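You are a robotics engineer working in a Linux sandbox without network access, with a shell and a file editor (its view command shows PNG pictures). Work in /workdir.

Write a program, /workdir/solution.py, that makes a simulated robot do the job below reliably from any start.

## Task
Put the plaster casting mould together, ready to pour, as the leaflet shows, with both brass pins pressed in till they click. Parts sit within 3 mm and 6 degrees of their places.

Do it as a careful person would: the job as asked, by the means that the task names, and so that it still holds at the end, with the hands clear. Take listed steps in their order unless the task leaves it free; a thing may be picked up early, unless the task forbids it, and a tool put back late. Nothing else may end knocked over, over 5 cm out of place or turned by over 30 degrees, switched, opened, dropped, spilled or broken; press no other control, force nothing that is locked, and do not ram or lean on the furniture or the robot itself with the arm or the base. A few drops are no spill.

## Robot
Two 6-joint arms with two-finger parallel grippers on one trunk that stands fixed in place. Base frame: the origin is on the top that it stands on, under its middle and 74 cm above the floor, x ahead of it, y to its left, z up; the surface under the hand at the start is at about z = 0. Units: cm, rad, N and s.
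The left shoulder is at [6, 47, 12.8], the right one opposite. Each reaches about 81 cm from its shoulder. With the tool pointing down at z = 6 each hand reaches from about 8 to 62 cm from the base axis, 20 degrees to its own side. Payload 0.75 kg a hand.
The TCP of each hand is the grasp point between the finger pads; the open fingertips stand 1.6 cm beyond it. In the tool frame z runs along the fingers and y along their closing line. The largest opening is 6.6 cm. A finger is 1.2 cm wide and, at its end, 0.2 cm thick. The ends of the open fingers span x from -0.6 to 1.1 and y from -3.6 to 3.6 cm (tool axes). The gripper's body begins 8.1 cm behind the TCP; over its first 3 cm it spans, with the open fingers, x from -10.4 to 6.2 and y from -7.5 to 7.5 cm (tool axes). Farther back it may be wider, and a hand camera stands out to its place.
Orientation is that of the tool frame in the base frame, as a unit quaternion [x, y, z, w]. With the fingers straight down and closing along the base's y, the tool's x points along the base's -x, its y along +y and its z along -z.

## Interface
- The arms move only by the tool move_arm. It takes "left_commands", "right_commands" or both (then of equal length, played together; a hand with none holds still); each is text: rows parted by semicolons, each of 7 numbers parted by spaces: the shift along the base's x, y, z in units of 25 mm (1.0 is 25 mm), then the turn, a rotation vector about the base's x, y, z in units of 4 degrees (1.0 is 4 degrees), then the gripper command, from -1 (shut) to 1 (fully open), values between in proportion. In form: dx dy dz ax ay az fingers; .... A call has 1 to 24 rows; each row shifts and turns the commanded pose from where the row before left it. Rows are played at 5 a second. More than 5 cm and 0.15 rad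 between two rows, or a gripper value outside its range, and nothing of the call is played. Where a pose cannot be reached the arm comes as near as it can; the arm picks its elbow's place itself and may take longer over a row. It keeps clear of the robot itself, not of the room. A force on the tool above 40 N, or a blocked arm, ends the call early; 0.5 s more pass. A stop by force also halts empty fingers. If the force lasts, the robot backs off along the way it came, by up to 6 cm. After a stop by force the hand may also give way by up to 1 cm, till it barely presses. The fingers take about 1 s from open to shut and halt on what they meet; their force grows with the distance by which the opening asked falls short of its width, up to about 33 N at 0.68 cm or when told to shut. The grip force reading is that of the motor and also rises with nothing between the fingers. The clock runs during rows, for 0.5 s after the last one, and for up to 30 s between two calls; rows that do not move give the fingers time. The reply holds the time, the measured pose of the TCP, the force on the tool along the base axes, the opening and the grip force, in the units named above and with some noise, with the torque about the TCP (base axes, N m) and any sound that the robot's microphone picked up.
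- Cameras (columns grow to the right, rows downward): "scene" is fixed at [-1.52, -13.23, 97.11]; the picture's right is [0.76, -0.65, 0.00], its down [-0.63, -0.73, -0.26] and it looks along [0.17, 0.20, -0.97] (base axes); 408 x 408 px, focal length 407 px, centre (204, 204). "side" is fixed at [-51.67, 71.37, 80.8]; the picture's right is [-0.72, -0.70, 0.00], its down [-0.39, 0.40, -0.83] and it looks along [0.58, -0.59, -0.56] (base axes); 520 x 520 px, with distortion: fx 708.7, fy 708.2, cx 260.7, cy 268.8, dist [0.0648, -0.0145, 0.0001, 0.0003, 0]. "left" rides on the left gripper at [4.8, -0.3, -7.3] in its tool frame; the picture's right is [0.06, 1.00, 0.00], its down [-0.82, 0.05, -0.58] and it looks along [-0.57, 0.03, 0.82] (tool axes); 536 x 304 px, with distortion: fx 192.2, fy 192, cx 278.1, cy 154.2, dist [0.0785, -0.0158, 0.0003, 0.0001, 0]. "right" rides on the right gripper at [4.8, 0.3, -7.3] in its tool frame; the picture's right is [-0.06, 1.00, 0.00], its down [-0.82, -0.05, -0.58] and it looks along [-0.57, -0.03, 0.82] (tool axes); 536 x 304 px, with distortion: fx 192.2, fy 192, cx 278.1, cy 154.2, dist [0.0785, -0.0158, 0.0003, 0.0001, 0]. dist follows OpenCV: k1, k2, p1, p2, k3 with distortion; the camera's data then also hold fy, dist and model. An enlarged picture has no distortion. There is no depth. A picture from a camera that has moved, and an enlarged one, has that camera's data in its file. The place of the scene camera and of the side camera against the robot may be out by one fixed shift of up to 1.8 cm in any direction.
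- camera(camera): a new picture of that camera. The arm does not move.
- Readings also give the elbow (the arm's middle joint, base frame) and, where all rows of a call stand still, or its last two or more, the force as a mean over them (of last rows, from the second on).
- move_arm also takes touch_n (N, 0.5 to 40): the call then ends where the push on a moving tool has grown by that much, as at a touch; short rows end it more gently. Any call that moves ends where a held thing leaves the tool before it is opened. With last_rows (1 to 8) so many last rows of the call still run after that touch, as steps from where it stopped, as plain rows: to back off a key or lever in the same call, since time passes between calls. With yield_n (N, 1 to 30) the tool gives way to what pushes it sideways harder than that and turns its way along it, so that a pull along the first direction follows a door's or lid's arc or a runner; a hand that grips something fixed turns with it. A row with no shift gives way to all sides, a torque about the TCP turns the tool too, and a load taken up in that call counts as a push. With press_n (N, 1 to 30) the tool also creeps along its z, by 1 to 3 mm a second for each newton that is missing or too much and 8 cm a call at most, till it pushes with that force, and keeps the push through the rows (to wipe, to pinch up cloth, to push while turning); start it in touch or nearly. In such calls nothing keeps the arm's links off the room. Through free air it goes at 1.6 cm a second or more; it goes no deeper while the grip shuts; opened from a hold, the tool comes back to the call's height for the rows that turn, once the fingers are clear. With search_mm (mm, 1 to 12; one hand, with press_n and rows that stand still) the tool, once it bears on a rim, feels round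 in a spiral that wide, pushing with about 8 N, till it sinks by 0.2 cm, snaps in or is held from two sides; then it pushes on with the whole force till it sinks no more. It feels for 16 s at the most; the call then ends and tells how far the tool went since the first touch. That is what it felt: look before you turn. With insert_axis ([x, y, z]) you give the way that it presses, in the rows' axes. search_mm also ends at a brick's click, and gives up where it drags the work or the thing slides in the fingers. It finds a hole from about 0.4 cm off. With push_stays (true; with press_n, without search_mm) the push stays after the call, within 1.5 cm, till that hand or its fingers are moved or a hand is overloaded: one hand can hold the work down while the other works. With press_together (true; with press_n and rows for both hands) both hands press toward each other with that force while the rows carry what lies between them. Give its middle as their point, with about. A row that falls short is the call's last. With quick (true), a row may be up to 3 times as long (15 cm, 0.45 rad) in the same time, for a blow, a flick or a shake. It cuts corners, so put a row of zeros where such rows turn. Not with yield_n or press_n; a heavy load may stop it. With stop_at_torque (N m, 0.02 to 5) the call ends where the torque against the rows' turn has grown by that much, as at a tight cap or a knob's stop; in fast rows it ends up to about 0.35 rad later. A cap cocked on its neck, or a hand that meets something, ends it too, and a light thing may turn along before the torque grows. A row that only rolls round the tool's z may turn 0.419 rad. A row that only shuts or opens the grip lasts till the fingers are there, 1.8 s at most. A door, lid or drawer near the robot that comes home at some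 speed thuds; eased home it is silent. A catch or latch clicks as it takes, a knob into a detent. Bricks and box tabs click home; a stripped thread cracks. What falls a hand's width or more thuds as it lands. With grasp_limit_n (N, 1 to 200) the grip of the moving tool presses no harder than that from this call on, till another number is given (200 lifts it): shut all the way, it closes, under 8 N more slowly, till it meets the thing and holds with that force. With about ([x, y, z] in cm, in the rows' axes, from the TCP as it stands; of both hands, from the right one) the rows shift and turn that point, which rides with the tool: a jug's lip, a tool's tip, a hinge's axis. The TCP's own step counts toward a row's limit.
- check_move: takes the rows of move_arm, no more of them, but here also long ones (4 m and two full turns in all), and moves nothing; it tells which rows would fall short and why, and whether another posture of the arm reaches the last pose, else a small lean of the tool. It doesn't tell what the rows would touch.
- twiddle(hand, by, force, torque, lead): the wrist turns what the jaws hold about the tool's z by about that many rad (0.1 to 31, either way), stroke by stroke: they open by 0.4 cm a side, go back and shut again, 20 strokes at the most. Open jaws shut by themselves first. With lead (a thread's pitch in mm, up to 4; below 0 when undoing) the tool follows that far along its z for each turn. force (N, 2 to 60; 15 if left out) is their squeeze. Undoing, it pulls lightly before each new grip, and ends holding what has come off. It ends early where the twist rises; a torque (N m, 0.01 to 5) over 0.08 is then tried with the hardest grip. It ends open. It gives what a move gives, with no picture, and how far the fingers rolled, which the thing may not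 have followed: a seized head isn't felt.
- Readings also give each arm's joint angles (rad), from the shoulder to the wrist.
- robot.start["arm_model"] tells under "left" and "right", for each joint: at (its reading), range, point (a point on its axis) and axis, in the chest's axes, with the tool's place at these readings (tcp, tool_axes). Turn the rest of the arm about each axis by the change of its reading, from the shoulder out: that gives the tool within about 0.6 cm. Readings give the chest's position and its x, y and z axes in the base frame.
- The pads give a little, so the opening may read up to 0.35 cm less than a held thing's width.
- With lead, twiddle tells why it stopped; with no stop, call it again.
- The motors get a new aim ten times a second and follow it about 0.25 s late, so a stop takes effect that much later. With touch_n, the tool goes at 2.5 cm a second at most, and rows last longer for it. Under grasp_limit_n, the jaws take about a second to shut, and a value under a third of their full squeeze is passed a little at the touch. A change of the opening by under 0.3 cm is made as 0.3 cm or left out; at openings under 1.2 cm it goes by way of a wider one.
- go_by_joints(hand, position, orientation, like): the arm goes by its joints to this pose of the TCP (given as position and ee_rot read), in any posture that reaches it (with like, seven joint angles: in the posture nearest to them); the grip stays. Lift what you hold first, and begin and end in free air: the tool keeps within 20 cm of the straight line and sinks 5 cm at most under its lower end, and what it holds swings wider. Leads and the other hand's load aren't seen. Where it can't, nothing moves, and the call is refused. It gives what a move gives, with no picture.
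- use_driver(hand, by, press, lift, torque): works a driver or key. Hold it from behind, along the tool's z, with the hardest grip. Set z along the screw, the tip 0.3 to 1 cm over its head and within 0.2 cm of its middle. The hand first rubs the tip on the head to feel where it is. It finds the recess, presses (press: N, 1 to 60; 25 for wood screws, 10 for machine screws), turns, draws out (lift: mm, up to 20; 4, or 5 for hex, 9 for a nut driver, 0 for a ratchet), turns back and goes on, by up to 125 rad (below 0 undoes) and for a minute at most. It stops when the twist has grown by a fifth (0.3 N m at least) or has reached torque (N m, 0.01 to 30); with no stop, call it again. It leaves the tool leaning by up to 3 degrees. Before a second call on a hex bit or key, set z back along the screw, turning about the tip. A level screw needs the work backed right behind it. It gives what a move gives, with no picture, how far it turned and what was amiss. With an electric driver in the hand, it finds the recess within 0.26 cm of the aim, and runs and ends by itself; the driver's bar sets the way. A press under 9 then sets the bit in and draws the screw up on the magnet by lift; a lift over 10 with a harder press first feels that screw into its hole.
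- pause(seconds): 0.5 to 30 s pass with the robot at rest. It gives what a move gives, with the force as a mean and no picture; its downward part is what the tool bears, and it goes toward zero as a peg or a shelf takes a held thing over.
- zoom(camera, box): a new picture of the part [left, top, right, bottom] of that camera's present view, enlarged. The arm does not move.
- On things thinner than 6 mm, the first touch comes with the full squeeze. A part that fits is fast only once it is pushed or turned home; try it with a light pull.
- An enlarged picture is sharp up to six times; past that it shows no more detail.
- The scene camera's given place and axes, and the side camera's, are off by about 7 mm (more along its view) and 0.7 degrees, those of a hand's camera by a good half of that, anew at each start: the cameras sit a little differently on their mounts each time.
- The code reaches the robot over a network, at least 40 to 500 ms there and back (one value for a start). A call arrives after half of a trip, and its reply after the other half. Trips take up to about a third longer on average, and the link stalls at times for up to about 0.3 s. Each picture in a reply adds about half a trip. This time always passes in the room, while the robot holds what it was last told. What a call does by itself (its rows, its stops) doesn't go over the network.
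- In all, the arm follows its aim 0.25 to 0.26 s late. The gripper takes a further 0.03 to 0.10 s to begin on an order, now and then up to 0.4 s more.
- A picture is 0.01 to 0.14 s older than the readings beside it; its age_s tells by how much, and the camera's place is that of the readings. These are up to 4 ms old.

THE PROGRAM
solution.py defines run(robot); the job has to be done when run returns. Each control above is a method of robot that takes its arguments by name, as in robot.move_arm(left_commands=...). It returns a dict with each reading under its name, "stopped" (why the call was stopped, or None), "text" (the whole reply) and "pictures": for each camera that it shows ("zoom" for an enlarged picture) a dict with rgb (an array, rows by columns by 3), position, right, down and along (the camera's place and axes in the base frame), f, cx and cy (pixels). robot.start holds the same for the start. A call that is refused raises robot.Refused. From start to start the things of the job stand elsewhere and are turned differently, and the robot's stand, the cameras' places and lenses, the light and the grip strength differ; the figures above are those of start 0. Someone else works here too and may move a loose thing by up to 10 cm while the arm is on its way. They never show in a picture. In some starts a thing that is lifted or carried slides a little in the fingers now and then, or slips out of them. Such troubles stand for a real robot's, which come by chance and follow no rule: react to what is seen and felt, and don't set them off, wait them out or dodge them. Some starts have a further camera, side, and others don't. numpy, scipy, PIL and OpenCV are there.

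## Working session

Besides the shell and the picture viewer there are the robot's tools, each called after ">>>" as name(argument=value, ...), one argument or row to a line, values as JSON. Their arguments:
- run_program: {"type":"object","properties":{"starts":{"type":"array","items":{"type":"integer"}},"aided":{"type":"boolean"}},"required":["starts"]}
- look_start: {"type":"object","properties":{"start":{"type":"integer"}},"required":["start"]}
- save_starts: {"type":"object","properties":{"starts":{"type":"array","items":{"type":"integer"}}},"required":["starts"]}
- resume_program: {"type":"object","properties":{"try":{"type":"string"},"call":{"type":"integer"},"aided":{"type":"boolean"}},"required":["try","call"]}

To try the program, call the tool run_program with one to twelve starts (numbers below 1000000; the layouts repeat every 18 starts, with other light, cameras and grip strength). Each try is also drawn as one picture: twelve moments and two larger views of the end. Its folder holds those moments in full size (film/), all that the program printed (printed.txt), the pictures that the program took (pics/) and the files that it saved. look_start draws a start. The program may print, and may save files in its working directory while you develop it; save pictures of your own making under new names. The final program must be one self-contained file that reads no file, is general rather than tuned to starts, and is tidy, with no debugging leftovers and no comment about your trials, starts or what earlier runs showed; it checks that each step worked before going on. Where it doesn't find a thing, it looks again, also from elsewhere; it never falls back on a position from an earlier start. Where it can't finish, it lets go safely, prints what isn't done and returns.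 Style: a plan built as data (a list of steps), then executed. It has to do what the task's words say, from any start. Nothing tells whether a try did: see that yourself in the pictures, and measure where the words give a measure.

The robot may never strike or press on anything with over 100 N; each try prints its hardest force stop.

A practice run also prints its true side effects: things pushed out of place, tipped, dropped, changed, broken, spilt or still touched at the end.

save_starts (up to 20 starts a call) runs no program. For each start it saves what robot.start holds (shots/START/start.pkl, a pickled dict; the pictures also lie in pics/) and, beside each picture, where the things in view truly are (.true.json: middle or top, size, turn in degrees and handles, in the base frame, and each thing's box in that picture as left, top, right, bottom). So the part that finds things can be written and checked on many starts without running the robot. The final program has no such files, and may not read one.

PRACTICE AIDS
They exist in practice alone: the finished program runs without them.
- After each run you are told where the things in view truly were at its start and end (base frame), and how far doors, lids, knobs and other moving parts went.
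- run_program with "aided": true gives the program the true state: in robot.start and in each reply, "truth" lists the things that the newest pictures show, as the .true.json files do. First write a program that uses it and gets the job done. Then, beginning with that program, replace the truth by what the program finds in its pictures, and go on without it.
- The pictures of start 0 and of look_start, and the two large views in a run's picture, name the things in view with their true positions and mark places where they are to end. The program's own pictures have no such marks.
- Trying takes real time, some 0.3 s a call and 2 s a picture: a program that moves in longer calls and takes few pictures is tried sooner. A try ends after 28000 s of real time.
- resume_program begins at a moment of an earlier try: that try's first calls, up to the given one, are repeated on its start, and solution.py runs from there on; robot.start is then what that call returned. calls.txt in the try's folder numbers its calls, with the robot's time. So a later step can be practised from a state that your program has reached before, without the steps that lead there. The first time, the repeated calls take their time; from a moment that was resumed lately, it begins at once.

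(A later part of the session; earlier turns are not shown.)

```bash
cd /workdir && cat src/80_*.py; cat sub.py; cat build.sh
```

```text
# ------------------------------------------------------------------ the job

def on_foot(x, y, z, heading=0.0):
    return turn(Z * heading) @ shift(x, y, FOOT_TOP + z)


PIN_FIT = dict(entry=1.4, drops=(0.5, 0.85), press=33, clicks=True)
HALF_FIT = dict(entry=2.6, aside=(1.0, 0, 0))
CLAMP_FIT = dict(entry=3.25, drops=(0.0, 0.8, 1.6, 2.4), aside=(0, 0.4, 0), rests_on=HALF, press=15,
                 slides=True)

PLAN = [
    Step("first pin", PIN, on_foot(PIN_SPACING, 0, -1.4), **PIN_FIT),
    Step("second pin", PIN, on_foot(PIN_SPACING, 0, -1.4, np.pi), **PIN_FIT),
    Step("first half", HALF, on_foot(0, 0, 0), **HALF_FIT),
    Step("second half", HALF, on_foot(0, 0, 0, np.pi), **HALF_FIT),
    Step("first clamp", CLAMP, on_foot(0, 5.15, 1.75), **CLAMP_FIT),
    Step("second clamp", CLAMP, on_foot(0, 5.15, 1.75, np.pi), **CLAMP_FIT),
    Step("collar", COLLAR, on_foot(0, 0, 9.55), entry=0.65, rests_on=HALF),
    Step("funnel", FUNNEL, on_foot(0, 0, 10.75), entry=2.0, rests_on=COLLAR),
]

ALLOWED = np.array([0.3, 6 * DEG])
AIMED_AT, PUT_UP_WITH = 0.7, 1.4        # shares of what is allowed: at first, and where nothing more can be done
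MOST_MOVES, MOST_TRIES, MOST_REPEATS = 70, 4, 6


def misfit(kind, pose, place):
    """How far a part's middle is from where it belongs, and by how much it is turned."""
    distance = np.linalg.norm(moved(pose, kind.shape.centre) - moved(place, kind.shape.centre))
    twins = pose @ np.array(kind.twins)
    if kind.is_round:
        return np.array([distance, angle_between(twins[:, :3, 2], place[:3, 2]).min()])
    return np.array([distance, np.linalg.norm(rotvec_of(inverse(place) @ twins), axis=1).min()])


class Job:
    def __init__(self, robot, plan):
        self.robot, self.plan = robot, plan
        self.world = World(robot, [(step.kind, step.place) for step in plan])
        self.worker = Worker(self.world)
        self.tries, self.shares = dict.fromkeys(plan, 0), dict.fromkeys(plan, AIMED_AT)

    def fitted(self, step):
        return next((thing for thing in self.world.things if thing.goal and thing.goal.step is step), None)

    def goal(self, step):
        return Goal(step, self.world.foot, [thing for thing in self.world.all_of(step.rests_on) if thing.goal])

    def is_built_on(self, step):
        return not step.slides and any(self.fitted(later) for later in self.plan[self.plan.index(step):]
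                                       if later.kind is not step.kind)

    def is_done(self, step, share):
        """Whether a step's part sits right, to within a share of what is allowed."""
        thing = self.fitted(step)
        if thing is None or (step.clicks and not thing.clicked and thing.presses < 2):
            return False
        return bool(np.all(misfit(step.kind, thing.local, step.place) < share * ALLOWED))

    def left_to_do(self):
        return [step for step in self.plan if not self.is_done(step, self.shares[step])]

    def take_stock(self):
        """Free the hands, find all things anew, and see which of them are in their places."""
        world, worker = self.world, self.worker
        for arm in world.arms:
            worker.get_clear(arm)
        worker.survey()
        for arm in world.arms[::-1]:
            if not arm.calibrated:
                worker.calibrate(arm)
        if set(world.missing()) & set(PARTS):
            worker.search(set(world.missing()) & set(PARTS))
        for step in self.plan:
            for thing in world.all_of(step.kind):
                near = np.all(misfit(step.kind, thing.pose, world.foot.pose @ step.place) < ALLOWED)
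                if near and not thing.goal and not self.fitted(step):
                    thing.displace(min(variants(step.kind),
                                       key=lambda variant: gap(thing.pose @ variant, world.foot.pose @ step.place)[1]))
                    thing.goal = self.goal(step)
                    thing.ride_on(world.foot)

    def bring(self, step):
        """Carry a loose part to a step's place, or to where it can be taken better."""
        world, worker, goal = self.world, self.worker, self.goal(step)
        loose = [thing for thing in world.all_of(step.kind) if not thing.goal]
        in_the_way = [thing for thing in loose if np.linalg.norm((thing.pose - goal.pose)[:2, 3]) < thing.kind.shape.radius]
        if not loose:
            raise Trouble(f"the {step.name} is not to be found")
        for thing in loose:
            worker.make_sure(thing)
        transfer = plan_move(world, in_the_way or loose, goal)
        if not np.isfinite(transfer.cost):
            raise Trouble(f"no way was found to bring the {step.name}")
        worker.pick(transfer)
        if transfer.arm.held and not len(transfer.stops):
            self.tries[step], self.shares[step] = self.tries[step] + 1, AIMED_AT
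            worker.put(transfer.arm, goal)
        elif transfer.arm.held:
            worker.set_down(transfer.arm, transfer.stops)

    def can_press(self, step, thing):
        offset = (thing.pose - thing.goal.pose)[:3, 3]
        near = np.linalg.norm(offset[:2]) < (0.7 if step.slides else 0.4)
        return (step.press and near and misfit(step.kind, thing.local, step.place)[1] < 12 * DEG
                and (step.clicks or step.slides or offset[2] > 0.15) and thing.presses < (4 if step.clicks else 3))

    def can_redo(self, step, thing):
        if thing.clicked or self.tries[step] >= (2 if self.is_done(step, 0.9) else MOST_TRIES):
            return False
        return np.isfinite(plan_delivery(self.world, [thing], thing.goal).cost)

    def advance(self, step):
        """Make one move toward getting a step done."""
        thing = self.fitted(step)
        if thing is None:
            self.bring(step)
        elif not self.is_built_on(step) and self.can_press(step, thing):
            self.worker.press(thing)
        elif not self.is_built_on(step) and self.can_redo(step, thing):
            thing.goal = None
            thing.ride_on(None)
        elif self.shares[step] < PUT_UP_WITH:
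            self.shares[step] = PUT_UP_WITH
        else:
            raise GiveUp(f"the {step.name} cannot be made to sit right")

    def carry_out(self):
        """Work through the plan in its order, taking stock after any trouble and before calling it done."""
        self.worker.get_ready()
        up_to_date, troubles = False, []
        for _ in range(MOST_MOVES):
            try:
                if not up_to_date or not self.left_to_do():
                    self.take_stock()
                    up_to_date = True
                    if not self.left_to_do():
                        return
                self.advance(self.left_to_do()[0])
            except (Trouble, self.robot.Refused) as trouble:
                troubles.append(str(trouble))
                if troubles.count(troubles[-1]) > MOST_REPEATS:
                    raise GiveUp(trouble) from trouble
                print(f"Looking afresh, since {trouble}")
                up_to_date = False

    def withdraw(self):
        """Leave nothing in the hands, and the hands clear of everything."""
        for arm in self.world.arms:
            try:
                self.worker.get_clear(arm)
                self.worker.park(arm)
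            except (Trouble, self.robot.Refused) as trouble:
                print(f"The {arm.name} arm stays where it is: {trouble}")


def run(robot):
    job = Job(robot, PLAN)
    try:
        job.carry_out()
    except (GiveUp, Trouble, robot.Refused) as reason:
        print(f"Giving up: {reason}")
    job.withdraw()
    left = [step.name for step in PLAN if not job.is_done(step, 1.0)]
    print(f"Not done: {', '.join(left)}" if left else "The mould is together and ready to pour.")
def sub(f,a,b,n=1):
    f='/workdir/'+f if '/' in f or f.endswith('.py') else [x for x in __import__('glob').glob('/workdir/src/*.py') if f in x][0]
    s=open(f).read(); assert a in s,(f,a); open(f,'w').write(s.replace(a,b) if n==0 else s.replace(a,b,n))
def between(f,a,b,new):
    f=[x for x in __import__('glob').glob('/workdir/src/*.py') if f in x][0]
    s=open(f).read(); i=s.index(a); j=s.index(b,i) if b else len(s); open(f,'w').write(s[:i]+new+s[j:])
#!/bin/sh
# sh build.sh [final]
cd /workdir
if [ "$1" = final ]; then cat src/*.py > solution.py; else cat src/*.py devlog.py > solution.py; fi
python3 -c "import ast;ast.parse(open('solution.py').read())" && wc -l solution.py
```

```bash
cd /workdir && cat devlog.py; cat sim.py; cat st.sh sm.sh p2.sh
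```

```text
# ================================================================== practice logging (not in the final program)
import time as _time, pickle as _pickle, traceback as _tb, os as _os
np.set_printoptions(precision=2, suppress=True, linewidth=200)
_LOG = open("log.txt", "w"); _S = dict(n=0, t=0.0, img=0, depth=0, w=None, truth={}); _REC = []
def _log(*a):
    print(f"{_S['n']:4d} {_S['t']:6.1f} " + "  " * _S['depth'] + " ".join(str(x) for x in a), file=_LOG, flush=True)
def _short(a):
    if isinstance(a, Thing): return f"{a.kind.name}@{np.round(a.middle, 1)}"
    if isinstance(a, (Arm, Camera, Kind)) or type(a).__name__ == "Step": return a.name
    if isinstance(a, Transfer):
        return f"T({_short(a.thing)} cost {a.cost:.1f} {a.arm.name} lean {np.degrees(np.arccos(-a.grasp.pose[2, 2])):.0f} w{a.grasp.width} {'stop ' + _short(a.stops[0]) if len(a.stops) else ''})"
    if isinstance(a, Goal): return f"G({np.round(a.pose[:3, 3], 2)})"
    if isinstance(a, np.ndarray) and a.shape == (4, 4): return f"P({np.round(a[:3, 3], 1)} z{np.round(a[:3, 2], 2)} x{np.round(a[:3, 0], 2)})"
    if isinstance(a, np.ndarray) and a.ndim == 3: return f"{len(a)} poses"
    if isinstance(a, set): a = list(a)
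    if isinstance(a, View): return "view"
    if isinstance(a, float): return f"{a:.2f}"
    if isinstance(a, (list, tuple)): return "[" + ",".join(_short(x) for x in a) + "]"
    return str(a)
def _dump():
    w = _S['w']
    _pickle.dump(dict(things=[(t.kind.name, t.pose, t.goal and t.goal.step.name, t.parent.name if t.parent in w.arms else None) for t in w.things], cloth=w.heaps().astype(np.float16),
        arms=[(a.q, a.offsets, a.width, a.grasp and a.grasp.width, a.camera.local) for a in w.arms]), open(f"world{_S['n']:04d}.pkl", "wb"))
def _true(thing):
    T = _S['truth']; f = T.get("foot"); c = [t for t in T.get(thing.kind.name, []) if np.linalg.norm(np.array(t["centre"]) - thing.middle) < 6]
    if not f or not c: return ""
    t = min(c, key=lambda t: np.linalg.norm(np.array(t["centre"]) - f[0]["centre"] - thing.middle + _S['w'].foot.middle))
    d = _S['w'].foot.pose[:3, :3].T @ (np.array(t["centre"]) - f[0]["centre"]) + (0, 0, 1.4) - moved(thing.goal.step.place, thing.kind.shape.centre)
    return f"TRUE {np.round(10 * d)} t{t['tilt']} footerr {np.round(10 * (_S['w'].foot.middle - f[0]['centre']))}"
def _trace(cls, name):
    f = getattr(cls, name)
    def g(self, *a, **k):
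        _log(">", name, *map(_short, a)); _S['depth'] += 1
        try: r = f(self, *a, **k)
        except Trouble as e:
            if not getattr(e, "told", 0): _log("TROUBLE", e); e.told = 1; _dump(); _S.setdefault("troubles", []).append(f"{_S['n']}:{e}")
            raise
        finally: _S['depth'] -= 1
        if r is not None: _log("<", name, _short(r))
        if name == "take_stock": _dump()
        if name == "inspect": _log("SITS", a[1].goal.step.name, np.round(10 * (moved(a[1].local, a[1].kind.shape.centre) - moved(a[1].goal.step.place, a[1].kind.shape.centre)), 1), f"{np.degrees(misfit(a[1].kind, a[1].local, a[1].goal.step.place)[1]):.1f}deg", _true(a[1]))
        return r
    setattr(cls, name, g)
for _c, _ns in ((Worker, "travel calibrate survey search pick put press inspect let_go get_clear set_down make_sure"), (Job, "advance take_stock"), (World, "forget")):
    for _n in _ns.split():
        if hasattr(_c, _n): _trace(_c, _n)
def _overlay(view, items, old, screens, text, name):
    c = np.vstack([moved(p, s.corners) for s, p in items]); px = view.project(c)
    lo, hi = np.clip(px.min(0), 0, view.size), np.clip(px.max(0), 0, view.size); m = 0.3 * (hi - lo).max() + 15
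    k = 420 / min((hi - lo).max() + 2 * m, view.size.max()); v = view.cut(lo - m, hi + m, k)
    im = np.ascontiguousarray(v.rgb[..., ::-1]); im = np.clip(im * (190 / max(np.percentile(im, 97), 60)), 0, 255).astype(np.uint8)
    for it, col, r in ((old, (0, 0, 255), 8), (items, (0, 255, 0), 12)):
        for p in expected_edges(v, it, screens).pixels: cv2.circle(im, (int(p[0] * 16), int(p[1] * 16)), r, col, -1, cv2.LINE_AA, 4)
    cv2.putText(im, text, (3, 14), 0, 0.45, (0, 255, 255), 1, cv2.LINE_AA)
    _S['img'] += 1; cv2.imwrite(f"o{_S['img']:04d}_{name}.jpg", im, [cv2.IMWRITE_JPEG_QUALITY, 88])
_align, _observe, _ofing, _adopt, _identify = World.align, World.observe, World.observe_fingers, World.adopt, identify
def _al(self, camera, view, node, items, screens, detail):
    r = _align(self, camera, view, node, items, screens, detail); _S['al'] = (r, items, screens, view.pose); return r
def _ob(self, camera, view, thing, *a, **k):
    _S['al'] = None; r = _observe(self, camera, view, thing, *a, **k)
    if _S['al'] and _S['al'][0][0] is not None:
        (motion, news), items, screens, view.pose = _S['al']; q, seen = quality(view, thing.kind, motion @ items[0][1], screens)
        text = f"{camera.name} {thing.kind.name} {r} q{q:.2f} seen{seen:.2f} d{news[2] @ np.linalg.solve(news[1], news[2]):.0f}"
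        if seen > 0.15 and (thing.kind is not BOARD or not camera.parent):
            _overlay(view, [(s, motion @ p) for s, p in items], items, screens, f"{_S['img'] + 1} c{_S['n']} " + text, thing.kind.name)
        _log(f"o{_S['img']}", text, "mm", np.round(news[2][:3] * 10, 1), "deg", np.round(np.degrees(news[2][3:]), 1), "sd", np.round(np.sqrt(np.diag(news[3]))[:3] * 10, 1))
    return r
def _of(self, arm, view):
    _ofing(self, arm, view); (motion, news), items, screens, view.pose = _S['al']; new = [(s, motion @ p) for s, p in items]
    text = f"fingers {agreement(view, new)[0]:.2f} w{arm.width:.2f}"; _overlay(view, new, items, screens, f"{_S['img'] + 1} " + text, "fingers")
    _log(f"o{_S['img']}", text, np.round(news[2][:3] * 10, 1), "offsets", np.round(arm.offsets * 1000))
def _ad(self, *a):
    t = _adopt(self, *a); _log("adopt", _short(t), f"tilt {np.degrees(np.arccos(t.pose[2, 2])):.0f}"); return t
_tell, _topple = World.tell_apart, World.has_toppled
def _te(self, camera, view, thing):
    z = thing.pose[:3, 2]; _tell(self, camera, view, thing); _log("tell_apart", camera.name, _short(thing), z, "->", thing.pose[:3, 2], "ambiguous" * int(thing.ambiguous))
def _to(self, *a):
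    r = _topple(self, *a)
    if r: _log("TOPPLED", a[2].name)
    return r
World.tell_apart, World.has_toppled = _te, _to
def identify(views, kind, spot, *a):
    r = _identify(views, kind, spot, *a); _log("identify", kind.name, np.round(spot, 1), f"{r[0]:.2f}"); return r
World.align, World.observe, World.observe_fingers, World.adopt = _al, _ob, _of, _ad
_settle, _follow, _set_jaws, _init = Arm.settle, Arm.follow, Arm.set_jaws, World.__init__
def _se(self, pose, within, point=TIP, **k):
    n = _S['n']; _settle(self, pose, within, point, **k)
    _log(f"settle {_S['n'] - n} calls miss mm", np.round(10 * (moved(self.pose, point) - moved(pose, point)), 1), f"{np.degrees(gap(pose, self.pose)[1]):.1f}deg")
_push, _send = Arm.push, Arm.send
def _pu(self, way, depth, limit, point=TIP, **k):
    T = _S['truth']
    if self.held and limit == 5 and T.get("foot") and T.get(self.held.kind.name):
        h = self.held; t = min(T[h.kind.name], key=lambda t: np.linalg.norm(t["centre"] - h.middle))
        e = 10 * (np.array(t["centre"]) - T["foot"][0]["centre"] - h.middle + _S['w'].foot.middle); ray = unit(h.middle - self.camera.pose[:3, 3])
        _log("HELD", h.kind.name, self.name, "true-believed", np.round(e, 1), "ray", ray, "closing", self.pose[:3, 1], f"tilt {t['tilt']} vs {np.degrees(np.arccos(h.pose[2, 2])):.1f}", "axis", h.pose[:3, 2])
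    _S['push'] = (moved(self.pose, point), point, []); r = _push(self, way, depth, limit, point, **k)
    _log(f"push {depth:.2f} lim {limit} -> {r:.2f}", "CLICK" * self.clicked, " ".join(_S['push'][2])); _S['push'] = None; return r
def _sn(self, *a, **k):
    _send(self, *a, **k)
    if _S.get('push'):
        p0, point, out = _S['push']; d = 10 * (moved(self.pose, point) - p0); out.append("%.0f,%.0f,%.1f|%.0f,%.0f,%.0f" % (*d, *self.force))
def _sj(self, opening, **k):
    _set_jaws(self, opening, **k); _log(f"jaws {opening:.2f} -> {self.width}")
def _in(self, *a): _init(self, *a); _S['w'] = self
Arm.settle, Arm.push, Arm.send, Arm.set_jaws, World.__init__ = _se, _pu, _sn, _sj, _in
class _Tap:
    def __init__(s, robot): s.r, s.start, s.Refused = robot, robot.start, robot.Refused; s.keep("start", {}, robot.start)
    def keep(s, name, k, r):
        r = dict(r); r["pictures"] = {c: {**p, "rgb": cv2.imencode(".png", p["rgb"])[1]} for c, p in r.get("pictures", {}).items()}; _REC.append((name, k, r))
    def __getattr__(s, name):
        def call(**k):
            r = getattr(s.r, name)(**k); _S['n'] += 1; _S['t'] = r.get("time", _S['t']); s.keep(name, k, r)
            T = r.get("truth") or []; T = T["things"] if isinstance(T, dict) else T
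            for nm in {t["name"].split()[-1] for t in T}: _S['truth'][nm] = [t for t in T if t["name"].split()[-1] == nm]
            if "left_ft_force" in r: _S['F'] = {h: np.round(r.get(h + "_mean force", r[h + "_ft_force"]), 0) for h in ("left", "right")}
            odd = [l for l in r["text"].splitlines() if name not in ("camera", "zoom") and not l.startswith(("time", "left", "right", "chest", "stops so far", "truth"))]
            if odd: _log("TEXT", " | ".join(odd)[:300])
            return r
        return call
_run = run
def run(robot):
    t0 = _time.process_time()
    try: _run(_Tap(robot))
    except Exception: _log(_tb.format_exc()); print(_tb.format_exc()[-250:])
    finally:
        _pickle.dump(_REC, open("rec.pkl", "wb")); w = _S['w']
        for t in w.things: _log("END", _short(t), np.round(t.local[:3, 3], 2) if t.parent else "")
        print(f"cpu {_time.process_time() - t0:.0f}")
"""Offline planner simulation: perfect sight and execution, with some noise.  python3 sim.py [seed=N] [v] layouts..."""
from dev import *
import dev,time,types
KINDS={k.name:k for k in WANTED}
VERB='v' in sys.argv; SEED=int(([a[5:] for a in sys.argv if a.startswith('seed=')] or [0])[0])
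class Refused(Exception): pass
def load(n):
    if str(n).endswith('.pkl'):
        d=pickle.load(open(n,'rb')); start=pickle.load(open('w/world25.pkl','rb'))[2]
        return [(k,p) for k,p,g,h in d['things']],d['cloth'].astype(np.float32),start
    return pickle.load(open(f'w/world{n}.pkl','rb'))
def why(sp,tool,g,rise):
    P=np.array([backed(tool,b) for b in (0,1.5,3,5)]+[raised(tool,u) for u in (rise/2,rise)]); q=sp.arm.readings_at(P)
    f,b=sp.rooms(q,np.array([g.opening]*4+[g.width]*2)); r=np.minimum(q-JOINT_RANGE[:,0],JOINT_RANGE[:,1]-q).min(0)
    return f"(tilt{np.degrees(np.arccos(-tool[2,2])):.0f} f{f.min():.2f}@{f.argmin()} b{b.min():.1f} q{r.argmin()+1}:{r.min():.2f} s{strain(q).max():.1f})"
def simulate(n,seed):
    things,cloth,start=load(n); rng=np.random.default_rng([seed,n if isinstance(n,int) else 0]); robot=types.SimpleNamespace(start=start,Refused=Refused)
    job=Job(robot,PLAN); w=job.world; w.heaps=lambda:cloth; OUT=[]
    jit=shift(rng.normal(0,1.0,3)*(1,1,0)) if seed else np.eye(4)
    for k,p in things: w.things.append(w.belief.add(Thing(KINDS[k],jit@p),spread(.1,.01)))
    w.arms[0].calibrated=True
    if 'scatter' in sys.argv:
        parts=[t for t in w.things if t.kind in PARTS]; w.things=[t for t in w.things if t.kind not in PARTS]
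        for kind in (HALF,HALF,FUNNEL,COLLAR,CLAMP,CLAMP,PIN,PIN):
            rests={HALF:kind.rests[:1],COLLAR:kind.rests[:1],FUNNEL:kind.rests[:2],CLAMP:kind.rests[:3],PIN:kind.rests[:1]}[kind]
            H=w.obstacles(); lying=list(resting_poses(kind,[rests[rng.integers(len(rests))]],5*DEG))
            while True:
                p=shift(moved(w.board.pose,rng.uniform((-38,-16,0),(38,18,0))))@lying[rng.integers(len(lying))]; p[2,3]-=moved(p,kind.shape.corners)[:,2].min()
                pts=moved(p,np.vstack([kind.shape.corners,kind.shape.points,kind.shape.inner])); h=H[map_cells(np.vstack([pts+d for d in (.3*X,-.3*X,.3*Y,-.3*Y)]))]
                if np.ptp(h)<.1 and h.max()<1.4: break
            w.things.append(w.belief.add(Thing(kind,raised(p,h.max())),spread(.1,.01)))
    if len(w.all_of(PIN))<2 and str(n)=='24': w.things.append(w.belief.add(Thing(PIN,shift(35.4,-14,.6)@turn(Z*rng.uniform(0,3))@turn(Y*np.pi/2)@shift(0,0,-2)),spread(.1,.01)))
    for a in w.arms:
        a.camera.local=frame(np.c_[unit((0,1,0)),unit((-.82,0,-.575)),unit((-.575,0,.82))],(4.8,0,-7.3)); a.calibrated=True; a.q=a.aim=PARKED
        if seed: a.offsets=rng.normal(0,1,6)*np.array([.008,.008,.008,.03,.03,.03])
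    def follow(self,corners,pace=1): self.q=self.aim=np.array(corners[-1])
    def push(self,way,depth,limit,point=TIP,bearing=0):
        if limit>10 and not self.held: depth-=.7
        if self.held and way[2]==-1:
            low=moved(self.held.pose,self.held.kind.shape.corners)[:,2].min()
            if limit==4: depth=min(depth,low-BOARD_TOP)
            else:
                g=S['goal']; depth=min(depth,(self.held.pose-g.pose)[2,3])
        self.q=self.aim=self.readings_at(shift(depth*way)@self.pose); self.clicked=limit>20; return depth
    def jaws(self,o): self.width=self.held.kind and self.grasp.width if self.held else S.get('w',0) if o==0 else min(o,WIDEST)
    def settle(self,pose,within,point=TIP): self.glide(pose)
    S={}; Arm.follow,Arm.push,Arm.set_jaws,Arm.settle=follow,push,jaws,settle; Arm.take_over=lambda s,r:None
    Camera.picture=lambda s:None
    World.observe=lambda *a,**k:True; World.review=lambda *a,**k:[]; World.observe_fingers=lambda *a:None; World.look=lambda s,t,c:[True]*len(t)
    World.has_toppled=lambda *a:False; Worker.make_sure=lambda *a:None
    def refit(self,camera,view,thing,leeways,at,guesses=(),ceiling=1):
        if leeways is IN_FINGERS and seed and S.pop('fresh',0):
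            thing.local=shift(TIP)@twisted(rng.normal(0,1,6)*np.array([.08,.05,.1,.015,.04,.015]),np.zeros(3))@shift(-TIP)@thing.local
        return True
    World.refit=refit
    Worker.survey=lambda s:[s.park(a) for a in w.arms]; Worker.search=lambda *a:None; Worker.get_ready=lambda s:None
    def pick(self,t,*a,**k):
        S['w']=t.grasp.width; S['fresh']=1
        OUT.append(f"{t.thing.kind.name[:2]}:{t.arm.name[0]}{np.degrees(np.arccos(-t.grasp.pose[2,2])):.0f}w{t.grasp.width:.0f}c{t.cost:.1f}{'>' if len(t.stops) else ''}")
        if VERB: OUT.append(why(self.space(t.arm,[t.thing]),t.thing.pose@t.variant@t.grasp.pose,t.grasp,LIFT))
        return PICK(self,t,*a,**k)
    def put(self,arm,goal):
        S['goal']=goal
        if VERB:
            c=self.space(arm).rate_goal(goal.step.kind,[self.hold(arm)],goal)[...,0]; d,v=best_index(c); d=goal.step.drops[d]
            OUT.append(f'put d{d} '+why(self.space(arm),raised(goal.pose,d)@variants(goal.step.kind)[v]@self.hold(arm).pose,arm.grasp,goal.step.rise-d)+'\n   ')
        return PUT(self,arm,goal)
    Worker.pick,Worker.put=pick,put
    dev.print=lambda *a:(m:="["+" ".join(map(str,a)).replace("Looking afresh, since ","")+"]") in OUT[-1:] or OUT.append(m)
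    t0=time.time()
    try: job.carry_out()
    except (GiveUp,Trouble) as e: OUT.append(f'GIVEUP')
    if 'brief' in sys.argv: OUT=[o for o in OUT if o[0] in '[G' or float(o.split('c')[-1].strip('>'))>(16 if o[-1]=='>' else 7)]+[f'n={sum(o[2]==":" for o in OUT)}']
    for st in job.left_to_do()[:1]: OUT+=[f"{t.kind.name} {t.middle} z{t.pose[:3,2]} x{t.pose[:3,0]}" for t in w.all_of(st.kind) if not t.goal]
    print(n,f'({n%18 if isinstance(n,int) else ""}) s{seed} {time.time()-t0:.0f}s',' '.join(OUT),flush=True)
    return job
PICK,PUT=Worker.pick,Worker.put
if __name__=='__main__':
    for a in sys.argv[1:]:
        if a.isdigit() or a.endswith('.pkl'): simulate(int(a) if a.isdigit() else a,SEED)
#!/bin/sh
# story of one try: sh st.sh 020_start113 [from] [to]
awk -v a=${2:-0} -v b=${3:-99999} '$1>=a && $1<=b' runs/$1/log.txt | grep "> pick\|> put\|> press\|> set_down\|TROUBLE\|SITS\|TOPPLED\|adopt\|> forget\|> search\|TEXT.*\(thud\|crack\)\|tell_apart${X:+\\|$X}" | sed 's/  */ /g; s/\[ /[/g; s/> pick T//; s/ z\[.*//; s/ footerr.*//; s/^ *\([0-9]*\) [0-9.]* /\1 /; s/was stopped: stopped in row//; s/; the commanded.*//; s/(the readings.*//' | cut -c1-${W:-105}
#!/bin/sh
# sh sm.sh RUNPREFIX : summary of each try
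for d in runs/$1*; do echo "== $d $(tail -1 $d/log.txt | cut -c1-12)"; grep "TOPPLED\|TROUBLE\|SITS\|Error\|TEXT.*\(stop\|thud\|crack\|left the\)" $d/log.txt | grep -v "${2:-zzzz}" | sed 's/  */ /g; s/\[ /[/g; s/\. / /g; s/\.\]/]/g; s/SITS //; s/ footerr.*//; s/^ *\([0-9]*\) [0-9.]* /\1 /' | cut -c1-${W:-110}; done
(OMP_NUM_THREADS=1 OPENBLAS_NUM_THREADS=1 python3 "$@" 25 12 13 17 18 19 > w/a.txt 2>&1 & OMP_NUM_THREADS=1 OPENBLAS_NUM_THREADS=1 python3 "$@" 22 24 27 28 29 34 > w/b.txt 2>&1; wait); cat w/a.txt w/b.txt
```

```bash
cd /workdir && sh sm.sh 020; cat t24.py; ls runs/020_start123/*.pkl | head -30
```

```text
== runs/020_start109  956 1532.0 
95 first pin [0.5 0 10.5] 0.3deg TRUE [0 -0 11] t1
118 first pin [0.4 -0.7 0.3] 0.3deg TRUE [0 -0 -0] t2
202 second pin [-0.5 -0.1 4.8] 0.1deg TRUE [0 -0 6] t180
222 second pin [0 0.1 0.1] 0.1deg TRUE [0 -0 0] t180
282 first half [0.4 0.4 0.3] 0.5deg TRUE [0 -0 -0] t0
374 second half [1.1 0.6 0.2] 0.8deg TRUE [1 1 0] t0
398 TEXT stopped in row 6 (left hand): the held thing left the tool; the commanded pose is now the measured on
398 TROUBLE the left arm was stopped: stopped in row 6 (left hand): the held thing left the tool; the commande
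461 first clamp [1.1 -0.1 -0.2] 0.3deg TRUE [2 -1 1] t0
547 second clamp [1.6 2.4 0.2] 0.8deg TRUE [2 2 0] t0
582 second clamp [1.6 -5 0.5] 3.1deg TRUE [1 -6 0] t0
608 second clamp [2.4 1 -0 ] 0.3deg TRUE [2 0 0] t0
637 second clamp [1 0.3 0.6] 1.5deg TRUE [1 -1 0] t0
785 TROUBLE the collar does not go in
896 collar [0.2 -0.2 -0.1] 0.1deg TRUE [0 -1 -1] t0
947 funnel [0.7 -0.7 0.9] 0.9deg TRUE [1 -3 -0] t0
== runs/020_start111  824 1356.7 
186 TROUBLE the first pin does not go in
214 TROUBLE the pin is not where it was thought to be
280 first pin [0.2 0.7 5.3] 0.6deg TRUE [0 1 5] t1
302 first pin [0.5 0.9 0.2] 0.4deg TRUE [0 1 -0] t2
413 second pin [0.9 1 5.5] 1.8deg TRUE [0 1 5] t3
438 second pin [0.4 0.4 0.2] 0.3deg TRUE [0 -0 0] t1
486 first half [0.2 0.7 0.1] 0.2deg TRUE [0 2 -0] t0
541 second half [1 0.7 0.3] 0.4deg TRUE [1 1 0] t0
603 first clamp [1.6 -0.5 0.3] 1.0deg TRUE [0 -0 0] t0
668 second clamp [0.2 0.7 0.2] 0.5deg TRUE [1 2 1] t0
720 collar [2.2 1 -0 ] 0.1deg TRUE [2 1 -1] t0
756 collar [1.9 0 -0.1] 0.1deg TRUE [2 0 -1] t0
815 funnel [0.9 -0.2 0.8] 0.6deg TRUE [1 0 -0] t0
== runs/020_start113  525 1319.4 
70 TEXT stopped in row 11 (left hand): the held thing left the tool; the commanded pose is now the measured on
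70 TROUBLE the left arm was stopped: stopped in row 11 (left hand): the held thing left the tool; the commande
147 first pin [-0.4 -0 5.6] 0.6deg TRUE [0 -0 5] t179
169 first pin [0.1 -0.3 0.1] 0.0deg TRUE [0 -0 -0] t180
192 TEXT stopped in row 7 (right hand): the held thing left the tool; the commanded pose is now the measured o
192 TROUBLE the right arm was stopped: stopped in row 7 (right hand): the held thing left the tool; the comman
255 second pin [-0.3 -0.4 10.2] 0.4deg TRUE [0 -1 11] t1
283 second pin [-0.3 -0.4 0 ] 0.0deg TRUE [0 -1 0] t1
351 first half [0.5 0.4 -0.3] 0.2deg TRUE [0 0 -0] t0
408 TEXT stopped in row 18 (right hand): the held thing left the tool; the commanded pose is now the measured 
408 TROUBLE the right arm was stopped: stopped in row 18 (right hand): the held thing left the tool; the comma
488 TROUBLE the second pin is not to be found
== runs/020_start114  797 1217.7 
203 first pin [-0.6 -0.1 5.1] 0.3deg TRUE [-0 -1 6] t1
230 first pin [0.1 0.6 -0 ] 0.2deg TRUE [-0 0 0] t1
325 second pin [-0.1 -0.2 6.4] 0.5deg TRUE [-0 -0 6] t180
349 second pin [0.1 -0.3 0 ] 0.2deg TRUE [-0 -0 -0] t179
450 first half [-0.5 0.4 -0.1] 0.3deg TRUE [-0 0 0] t0
550 second half [0.6 -0.3 -0.5] 0.5deg TRUE [1 0 -0] t0
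607 first clamp [-0.3 -0.6 -1.1] 0.2deg TRUE [1 -0 0] t0
731 second clamp [0.4 -1.2 0 ] 1.0deg TRUE [1 -0 1] t0
754 TEXT stopped in row 7 (left hand): the held thing left the tool; the commanded pose is now the measured on
754 TROUBLE the left arm was stopped: stopped in row 7 (left hand): the held thing left the tool; the commande
767 TROUBLE no way was found to bring the collar
772 TROUBLE no way was found to bring the collar
777 TROUBLE no way was found to bring the collar
782 TROUBLE no way was found to bring the collar
787 TROUBLE no way was found to bring the collar
792 TROUBLE no way was found to bring the collar
797 TROUBLE no way was found to bring the collar
== runs/020_start115  787 1411.3 
192 TROUBLE the first pin does not go in
285 first pin [0.4 -0.6 4.6] 0.2deg TRUE [-0 1 6] t1
310 first pin [0.6 -0.2 -0.1] 0.1deg TRUE [-0 1 -0] t1
414 second pin [-0.3 -0.3 6.6] 0.8deg TRUE [-0 0 6] t1
434 second pin [-0.1 0.1 -0 ] 0.1deg TRUE [-0 0 0] t1
538 first half [0.1 -0.3 0 ] 0.7deg TRUE [0 1 -0] t0
654 second half [0.6 -0.5 -0.3] 0.1deg TRUE [1 -0 0] t0
713 first clamp [-2.1 3.6 0.2] 0.5deg TRUE [-3 5 0] t0
739 first clamp [-1.1 0.8 0.2] 0.5deg TRUE [-2 2 0] t0
== runs/020_start116  622  972.2 
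89 first pin [0.4 0.5 10.5] 0.7deg TRUE [0 0 11] t1
112 first pin [0.2 0.1 -0.2] 0.0deg TRUE [0 0 -0] t0
159 second pin [0.1 0.4 6.9] 0.2deg TRUE [0 -0 6] t180
182 second pin [-0.3 -0.7 0.2] 0.2deg TRUE [0 -0 0] t178
236 first half [-0.8 -0.1 0.3] 0.6deg TRUE [-1 0 -0] t0
341 second half [1.2 -0 0.3] 0.8deg TRUE [1 -0 0] t0
405 first clamp [2.2 -1.6 -0.2] 0.6deg TRUE [3 -1 0] t0
434 first clamp [1.9 -1.3 -0.2] 0.4deg TRUE [2 -1 0] t0
461 first clamp [1.5 -1.3 -0 ] 0.5deg TRUE [2 -1 0] t0
523 second clamp [-0.4 -1 0.1] 0.5deg TRUE [0 -2 0] t0
558 collar [1.8 -0.1 0.1] 0.1deg TRUE [2 0 -1] t0
615 funnel [0.7 0.7 1.2] 0.7deg TRUE [1 0 -0] t0
== runs/020_start117  833 1542.1 
40 TROUBLE the left hand does not make out the foot
194 first pin [-0.5 -1.9 5.7] 0.4deg TRUE [0 -1 6] t3
224 first pin [-0.4 -0.1 0 ] 0.1deg TRUE [0 0 -0] t1
323 second pin [-0.5 0.1 4.6] 0.0deg TRUE [0 -0 5] t0
348 second pin [-0.7 0.6 0.4] 0.2deg TRUE [-0 1 0] t2
411 first half [0.2 0.2 0.1] 0.4deg TRUE [0 -1 -0] t0
510 second half [0.3 -0.2 0.1] 0.4deg TRUE [0 1 0] t0
570 first clamp [-0.7 0.5 -0.3] 0.8deg TRUE [0 2 0] t0
695 second clamp [0.7 0.3 -0.3] 1.0deg TRUE [1 -1 0] t0
774 collar [-1.7 -0.8 -0.1] 0.1deg TRUE [-2 -0 -0] t0
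822 funnel [-1 -1 0.4] 0.6deg TRUE [-1 -1 -0] t0
== runs/020_start119  767 1123.8 
138 first pin [-0.1 0.4 5 ] 0.1deg TRUE [0 0 6] t1
155 TEXT stopped in row 3 (left hand): the force on the tool passed its limit at 40 N (the readings are from a
155 TROUBLE the left arm was stopped: stopped in row 3 (left hand): the force on the tool passed its limit at 
191 first pin [0.2 -0 0.2] 0.1deg TRUE [0 0 -0] t1
272 second pin [-0 0.5 4.5] 0.1deg TRUE [0 -1 5] t179
292 second pin [-0.3 -0.7 0.3] 0.3deg TRUE [0 -1 0] t178
347 first half [-0.4 0.6 -0.1] 0.4deg TRUE [-1 1 -0] t0
399 second half [0.7 -0.8 0.3] 0.5deg TRUE [1 -2 0] t0
453 first clamp [1.6 -1.7 0.3] 1.1deg TRUE [1 -2 1] t0
461 TEXT stopped in row 6 (right hand): the force on the tool passed its limit at 46 N (the readings are from 
461 TROUBLE the right arm was stopped: stopped in row 6 (right hand): the force on the tool passed its limit a
464 TEXT stopped in row 8 (right hand): the held thing left the tool; the commanded pose is now the measured o
464 TROUBLE the right arm was stopped: stopped in row 8 (right hand): the held thing left the tool; the comman
526 first half [0.5 -2.3 -0 ] 0.3deg TRUE [14 -30 -0] t0
526 TROUBLE no way was found to bring the second half
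575 first pin [0.3 -0.3 0.2] 0.3deg TRUE [0 1 0] t1
599 first pin [0.1 -0.4 0.2] 0.1deg TRUE [0 0 0] t1
624 second pin [-0.2 -0.1 0 ] 0.4deg TRUE [-0 -0 0] t180
642 TEXT stopped in row 3 (right hand): the force on the tool passed its limit at 41 N (the readings are from 
642 TROUBLE the right arm was stopped: stopped in row 3 (right hand): the force on the tool passed its limit a
711 first half [0.7 0.1 -0.1] 0.5deg TRUE [0 1 -0] t0
711 TROUBLE no way was found to bring the second half
727 TROUBLE no way was found to bring the second half
737 TROUBLE no way was found to bring the second half
747 TROUBLE no way was found to bring the second half
757 TROUBLE no way was found to bring the second half
767 TROUBLE no way was found to bring the second half
== runs/020_start120  360  732.9 
55 TROUBLE the fingers did not get the pin
153 first pin [-0.7 -1.7 10.3] 5.6deg TRUE [-0 -3 11] t175
182 first pin [-1.9 -1.1 4.5] 1.4deg TRUE [-1 -2 7] t175
208 first pin [-1.2 -0.9 3.5] 0.8deg TRUE [-0 -2 5] t177
230 first pin [-0 -0.5 -0.2] 0.3deg TRUE [0 -1 0] t179
246 TROUBLE the fingers did not get the pin
268 TROUBLE the fingers did not get the pin
289 TROUBLE the fingers did not get the pin
310 TROUBLE the fingers did not get the pin
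335 TROUBLE the fingers did not get the pin
357 TROUBLE the fingers did not get the pin
== runs/020_start121  625  960.7 
94 first pin [-0.2 0 4.7] 0.2deg TRUE [-0 1 6] t0
119 first pin [0.2 -0.3 -0.2] 0.1deg TRUE [1 1 0] t1
202 second pin [-0.3 0.3 4.9] 0.3deg TRUE [-0 0 6] t1
225 second pin [0.1 -0.5 0.1] 0.3deg TRUE [1 0 0] t1
306 first half [0.7 -0.1 0.2] 0.5deg TRUE [1 1 0] t0
363 second half [-0.2 0.2 0.5] 0.3deg TRUE [1 0 -0] t0
418 first clamp [-0.4 1 0.1] 0.4deg TRUE [0 1 1] t0
519 second clamp [0.7 0.1 0.1] 0.9deg TRUE [2 1 1] t0
561 collar [-0.5 0 -0 ] 0.1deg TRUE [-0 1 -1] t0
618 funnel [0.1 1.4 0.6] 0.1deg TRUE [1 2 -0] t0
== runs/020_start123  467  777.4 
93 first pin [-0.5 0.6 5.5] 0.9deg TRUE [0 1 6] t178
121 first pin [0.6 0.5 0.5] 0.1deg TRUE [0 1 0] t178
307 second pin [0.3 -0 10 ] 0.6deg TRUE [-0 0 11] t179
332 second pin [-0.6 -0.4 0.3] 0.1deg TRUE [-0 -1 -0] t178
435 first half [-0.2 -1.1 0.2] 0.3deg TRUE [0 -1 -0] t0
435 TROUBLE no way was found to bring the second half
442 TROUBLE no way was found to bring the second half
447 TROUBLE no way was found to bring the second half
452 TROUBLE no way was found to bring the second half
457 TROUBLE no way was found to bring the second half
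462 TROUBLE no way was found to bring the second half
467 TROUBLE no way was found to bring the second half
== runs/020_start124  955 1791.5 
114 first pin [0.5 0.2 6.2] 0.2deg TRUE [0 0 6] t180
138 first pin [1 0.7 0.2] 0.5deg TRUE [1 0 -0] t178
153 TROUBLE the fingers did not get the pin
176 TROUBLE the fingers did not get the pin
201 TROUBLE the fingers did not get the pin
300 second pin [-0.1 0.3 4.9] 0.2deg TRUE [0 -0 5] t1
322 second pin [0.5 -1.7 -0.4] 0.2deg TRUE [1 -0 0] t1
344 second pin [2.6 -1.4 0.1] 0.2deg TRUE [1 -0 0] t2
366 second pin [4.1 -1.9 -0 ] 0.3deg TRUE [0 -1 0] t2
386 TROUBLE the foot is not where it was thought to be
388 TEXT stopped in row 5 (right hand): the force on the tool passed its limit at 47 N (the readings are from 
388 TROUBLE the right arm was stopped: stopped in row 5 (right hand): the force on the tool passed its limit a
391 TEXT stopped in row 5 (right hand): the force on the tool passed its limit at 46 N (the readings are from 
391 TROUBLE the right arm was stopped: stopped in row 5 (right hand): the force on the tool passed its limit a
394 TEXT stopped in row 5 (right hand): the force on the tool passed its limit at 42 N (the readings are from 
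394 TROUBLE the right arm was stopped: stopped in row 5 (right hand): the force on the tool passed its limit a
440 first pin [0.7 -0.4 0.2] 0.6deg TRUE [1 -0 0] t179
452 TEXT stopped in row 3 (right hand): the force on the tool passed its limit at 41 N (the readings are from 
452 TROUBLE the right arm was stopped: stopped in row 3 (right hand): the force on the tool passed its limit a
510 second pin [0.2 0.1 4.8] 0.0deg TRUE [0 -0 5] t0
528 second pin [0.1 0.3 -0 ] 0.1deg TRUE [0 -0 0] t1
595 first half [1 -0.1 -0.1] 0.0deg TRUE [1 -1 -0] t0
684 second half [-0.1 0.9 0 ] 0.3deg TRUE [1 1 0] t0
751 first clamp [0.9 0.6 -0.3] 0.5deg TRUE [2 -0 1] t0
846 second clamp [-0.5 0.8 -0.3] 1.2deg TRUE [-1 -0 0] t0
893 collar [1.2 -0.4 -0 ] 0.1deg TRUE [2 -1 -1] t0
945 funnel [1.1 -0.8 0.7] 0.4deg TRUE [2 -2 -0] t0
from dev import *
import sim,types
things,cloth,start=sim.load(sys.argv[1]); d=pickle.load(open(sys.argv[1],'rb'))
job=Job(types.SimpleNamespace(start=start,Refused=Exception),PLAN); w=job.world; w.heaps=lambda:cloth
for k,p in things: w.things.append(w.belief.add(Thing(sim.KINDS[k],p),spread(.1,.01)))
for a,(q,o,*_) in zip(w.arms,d['arms']): a.calibrated=True; a.q=q; a.offsets=o
print([(t.kind.name,t.middle) for t in w.all_of(sim.KINDS[sys.argv[2]])])
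t=w.all_of(sim.KINDS[sys.argv[2]])[int(sys.argv[3]) if len(sys.argv)>3 else 0]; T=Terrain(w.obstacles([t]))
for a in w.arms:
    sp=Space(a,T); V=variants(t.kind)
    for g in t.kind.grasps[:int((sys.argv+[99])[4]):2]:
        tools=t.pose@V@g.pose; tools=np.r_[tools,tools@HALF_TURN]; q=a.readings_at(tools); k=posture_room(q).argmax()
        print(a.name,f'{np.degrees(np.arccos(-g.pose[2,2])):.0f} w{g.width}',sim.why(sp,tools[k],g,LIFT),q[k])
runs/020_start123/rec.pkl
runs/020_start123/world0043.pkl
runs/020_start123/world0435.pkl
runs/020_start123/world0442.pkl
runs/020_start123/world0447.pkl
runs/020_start123/world0452.pkl
runs/020_start123/world0457.pkl
runs/020_start123/world0462.pkl
runs/020_start123/world0467.pkl
```

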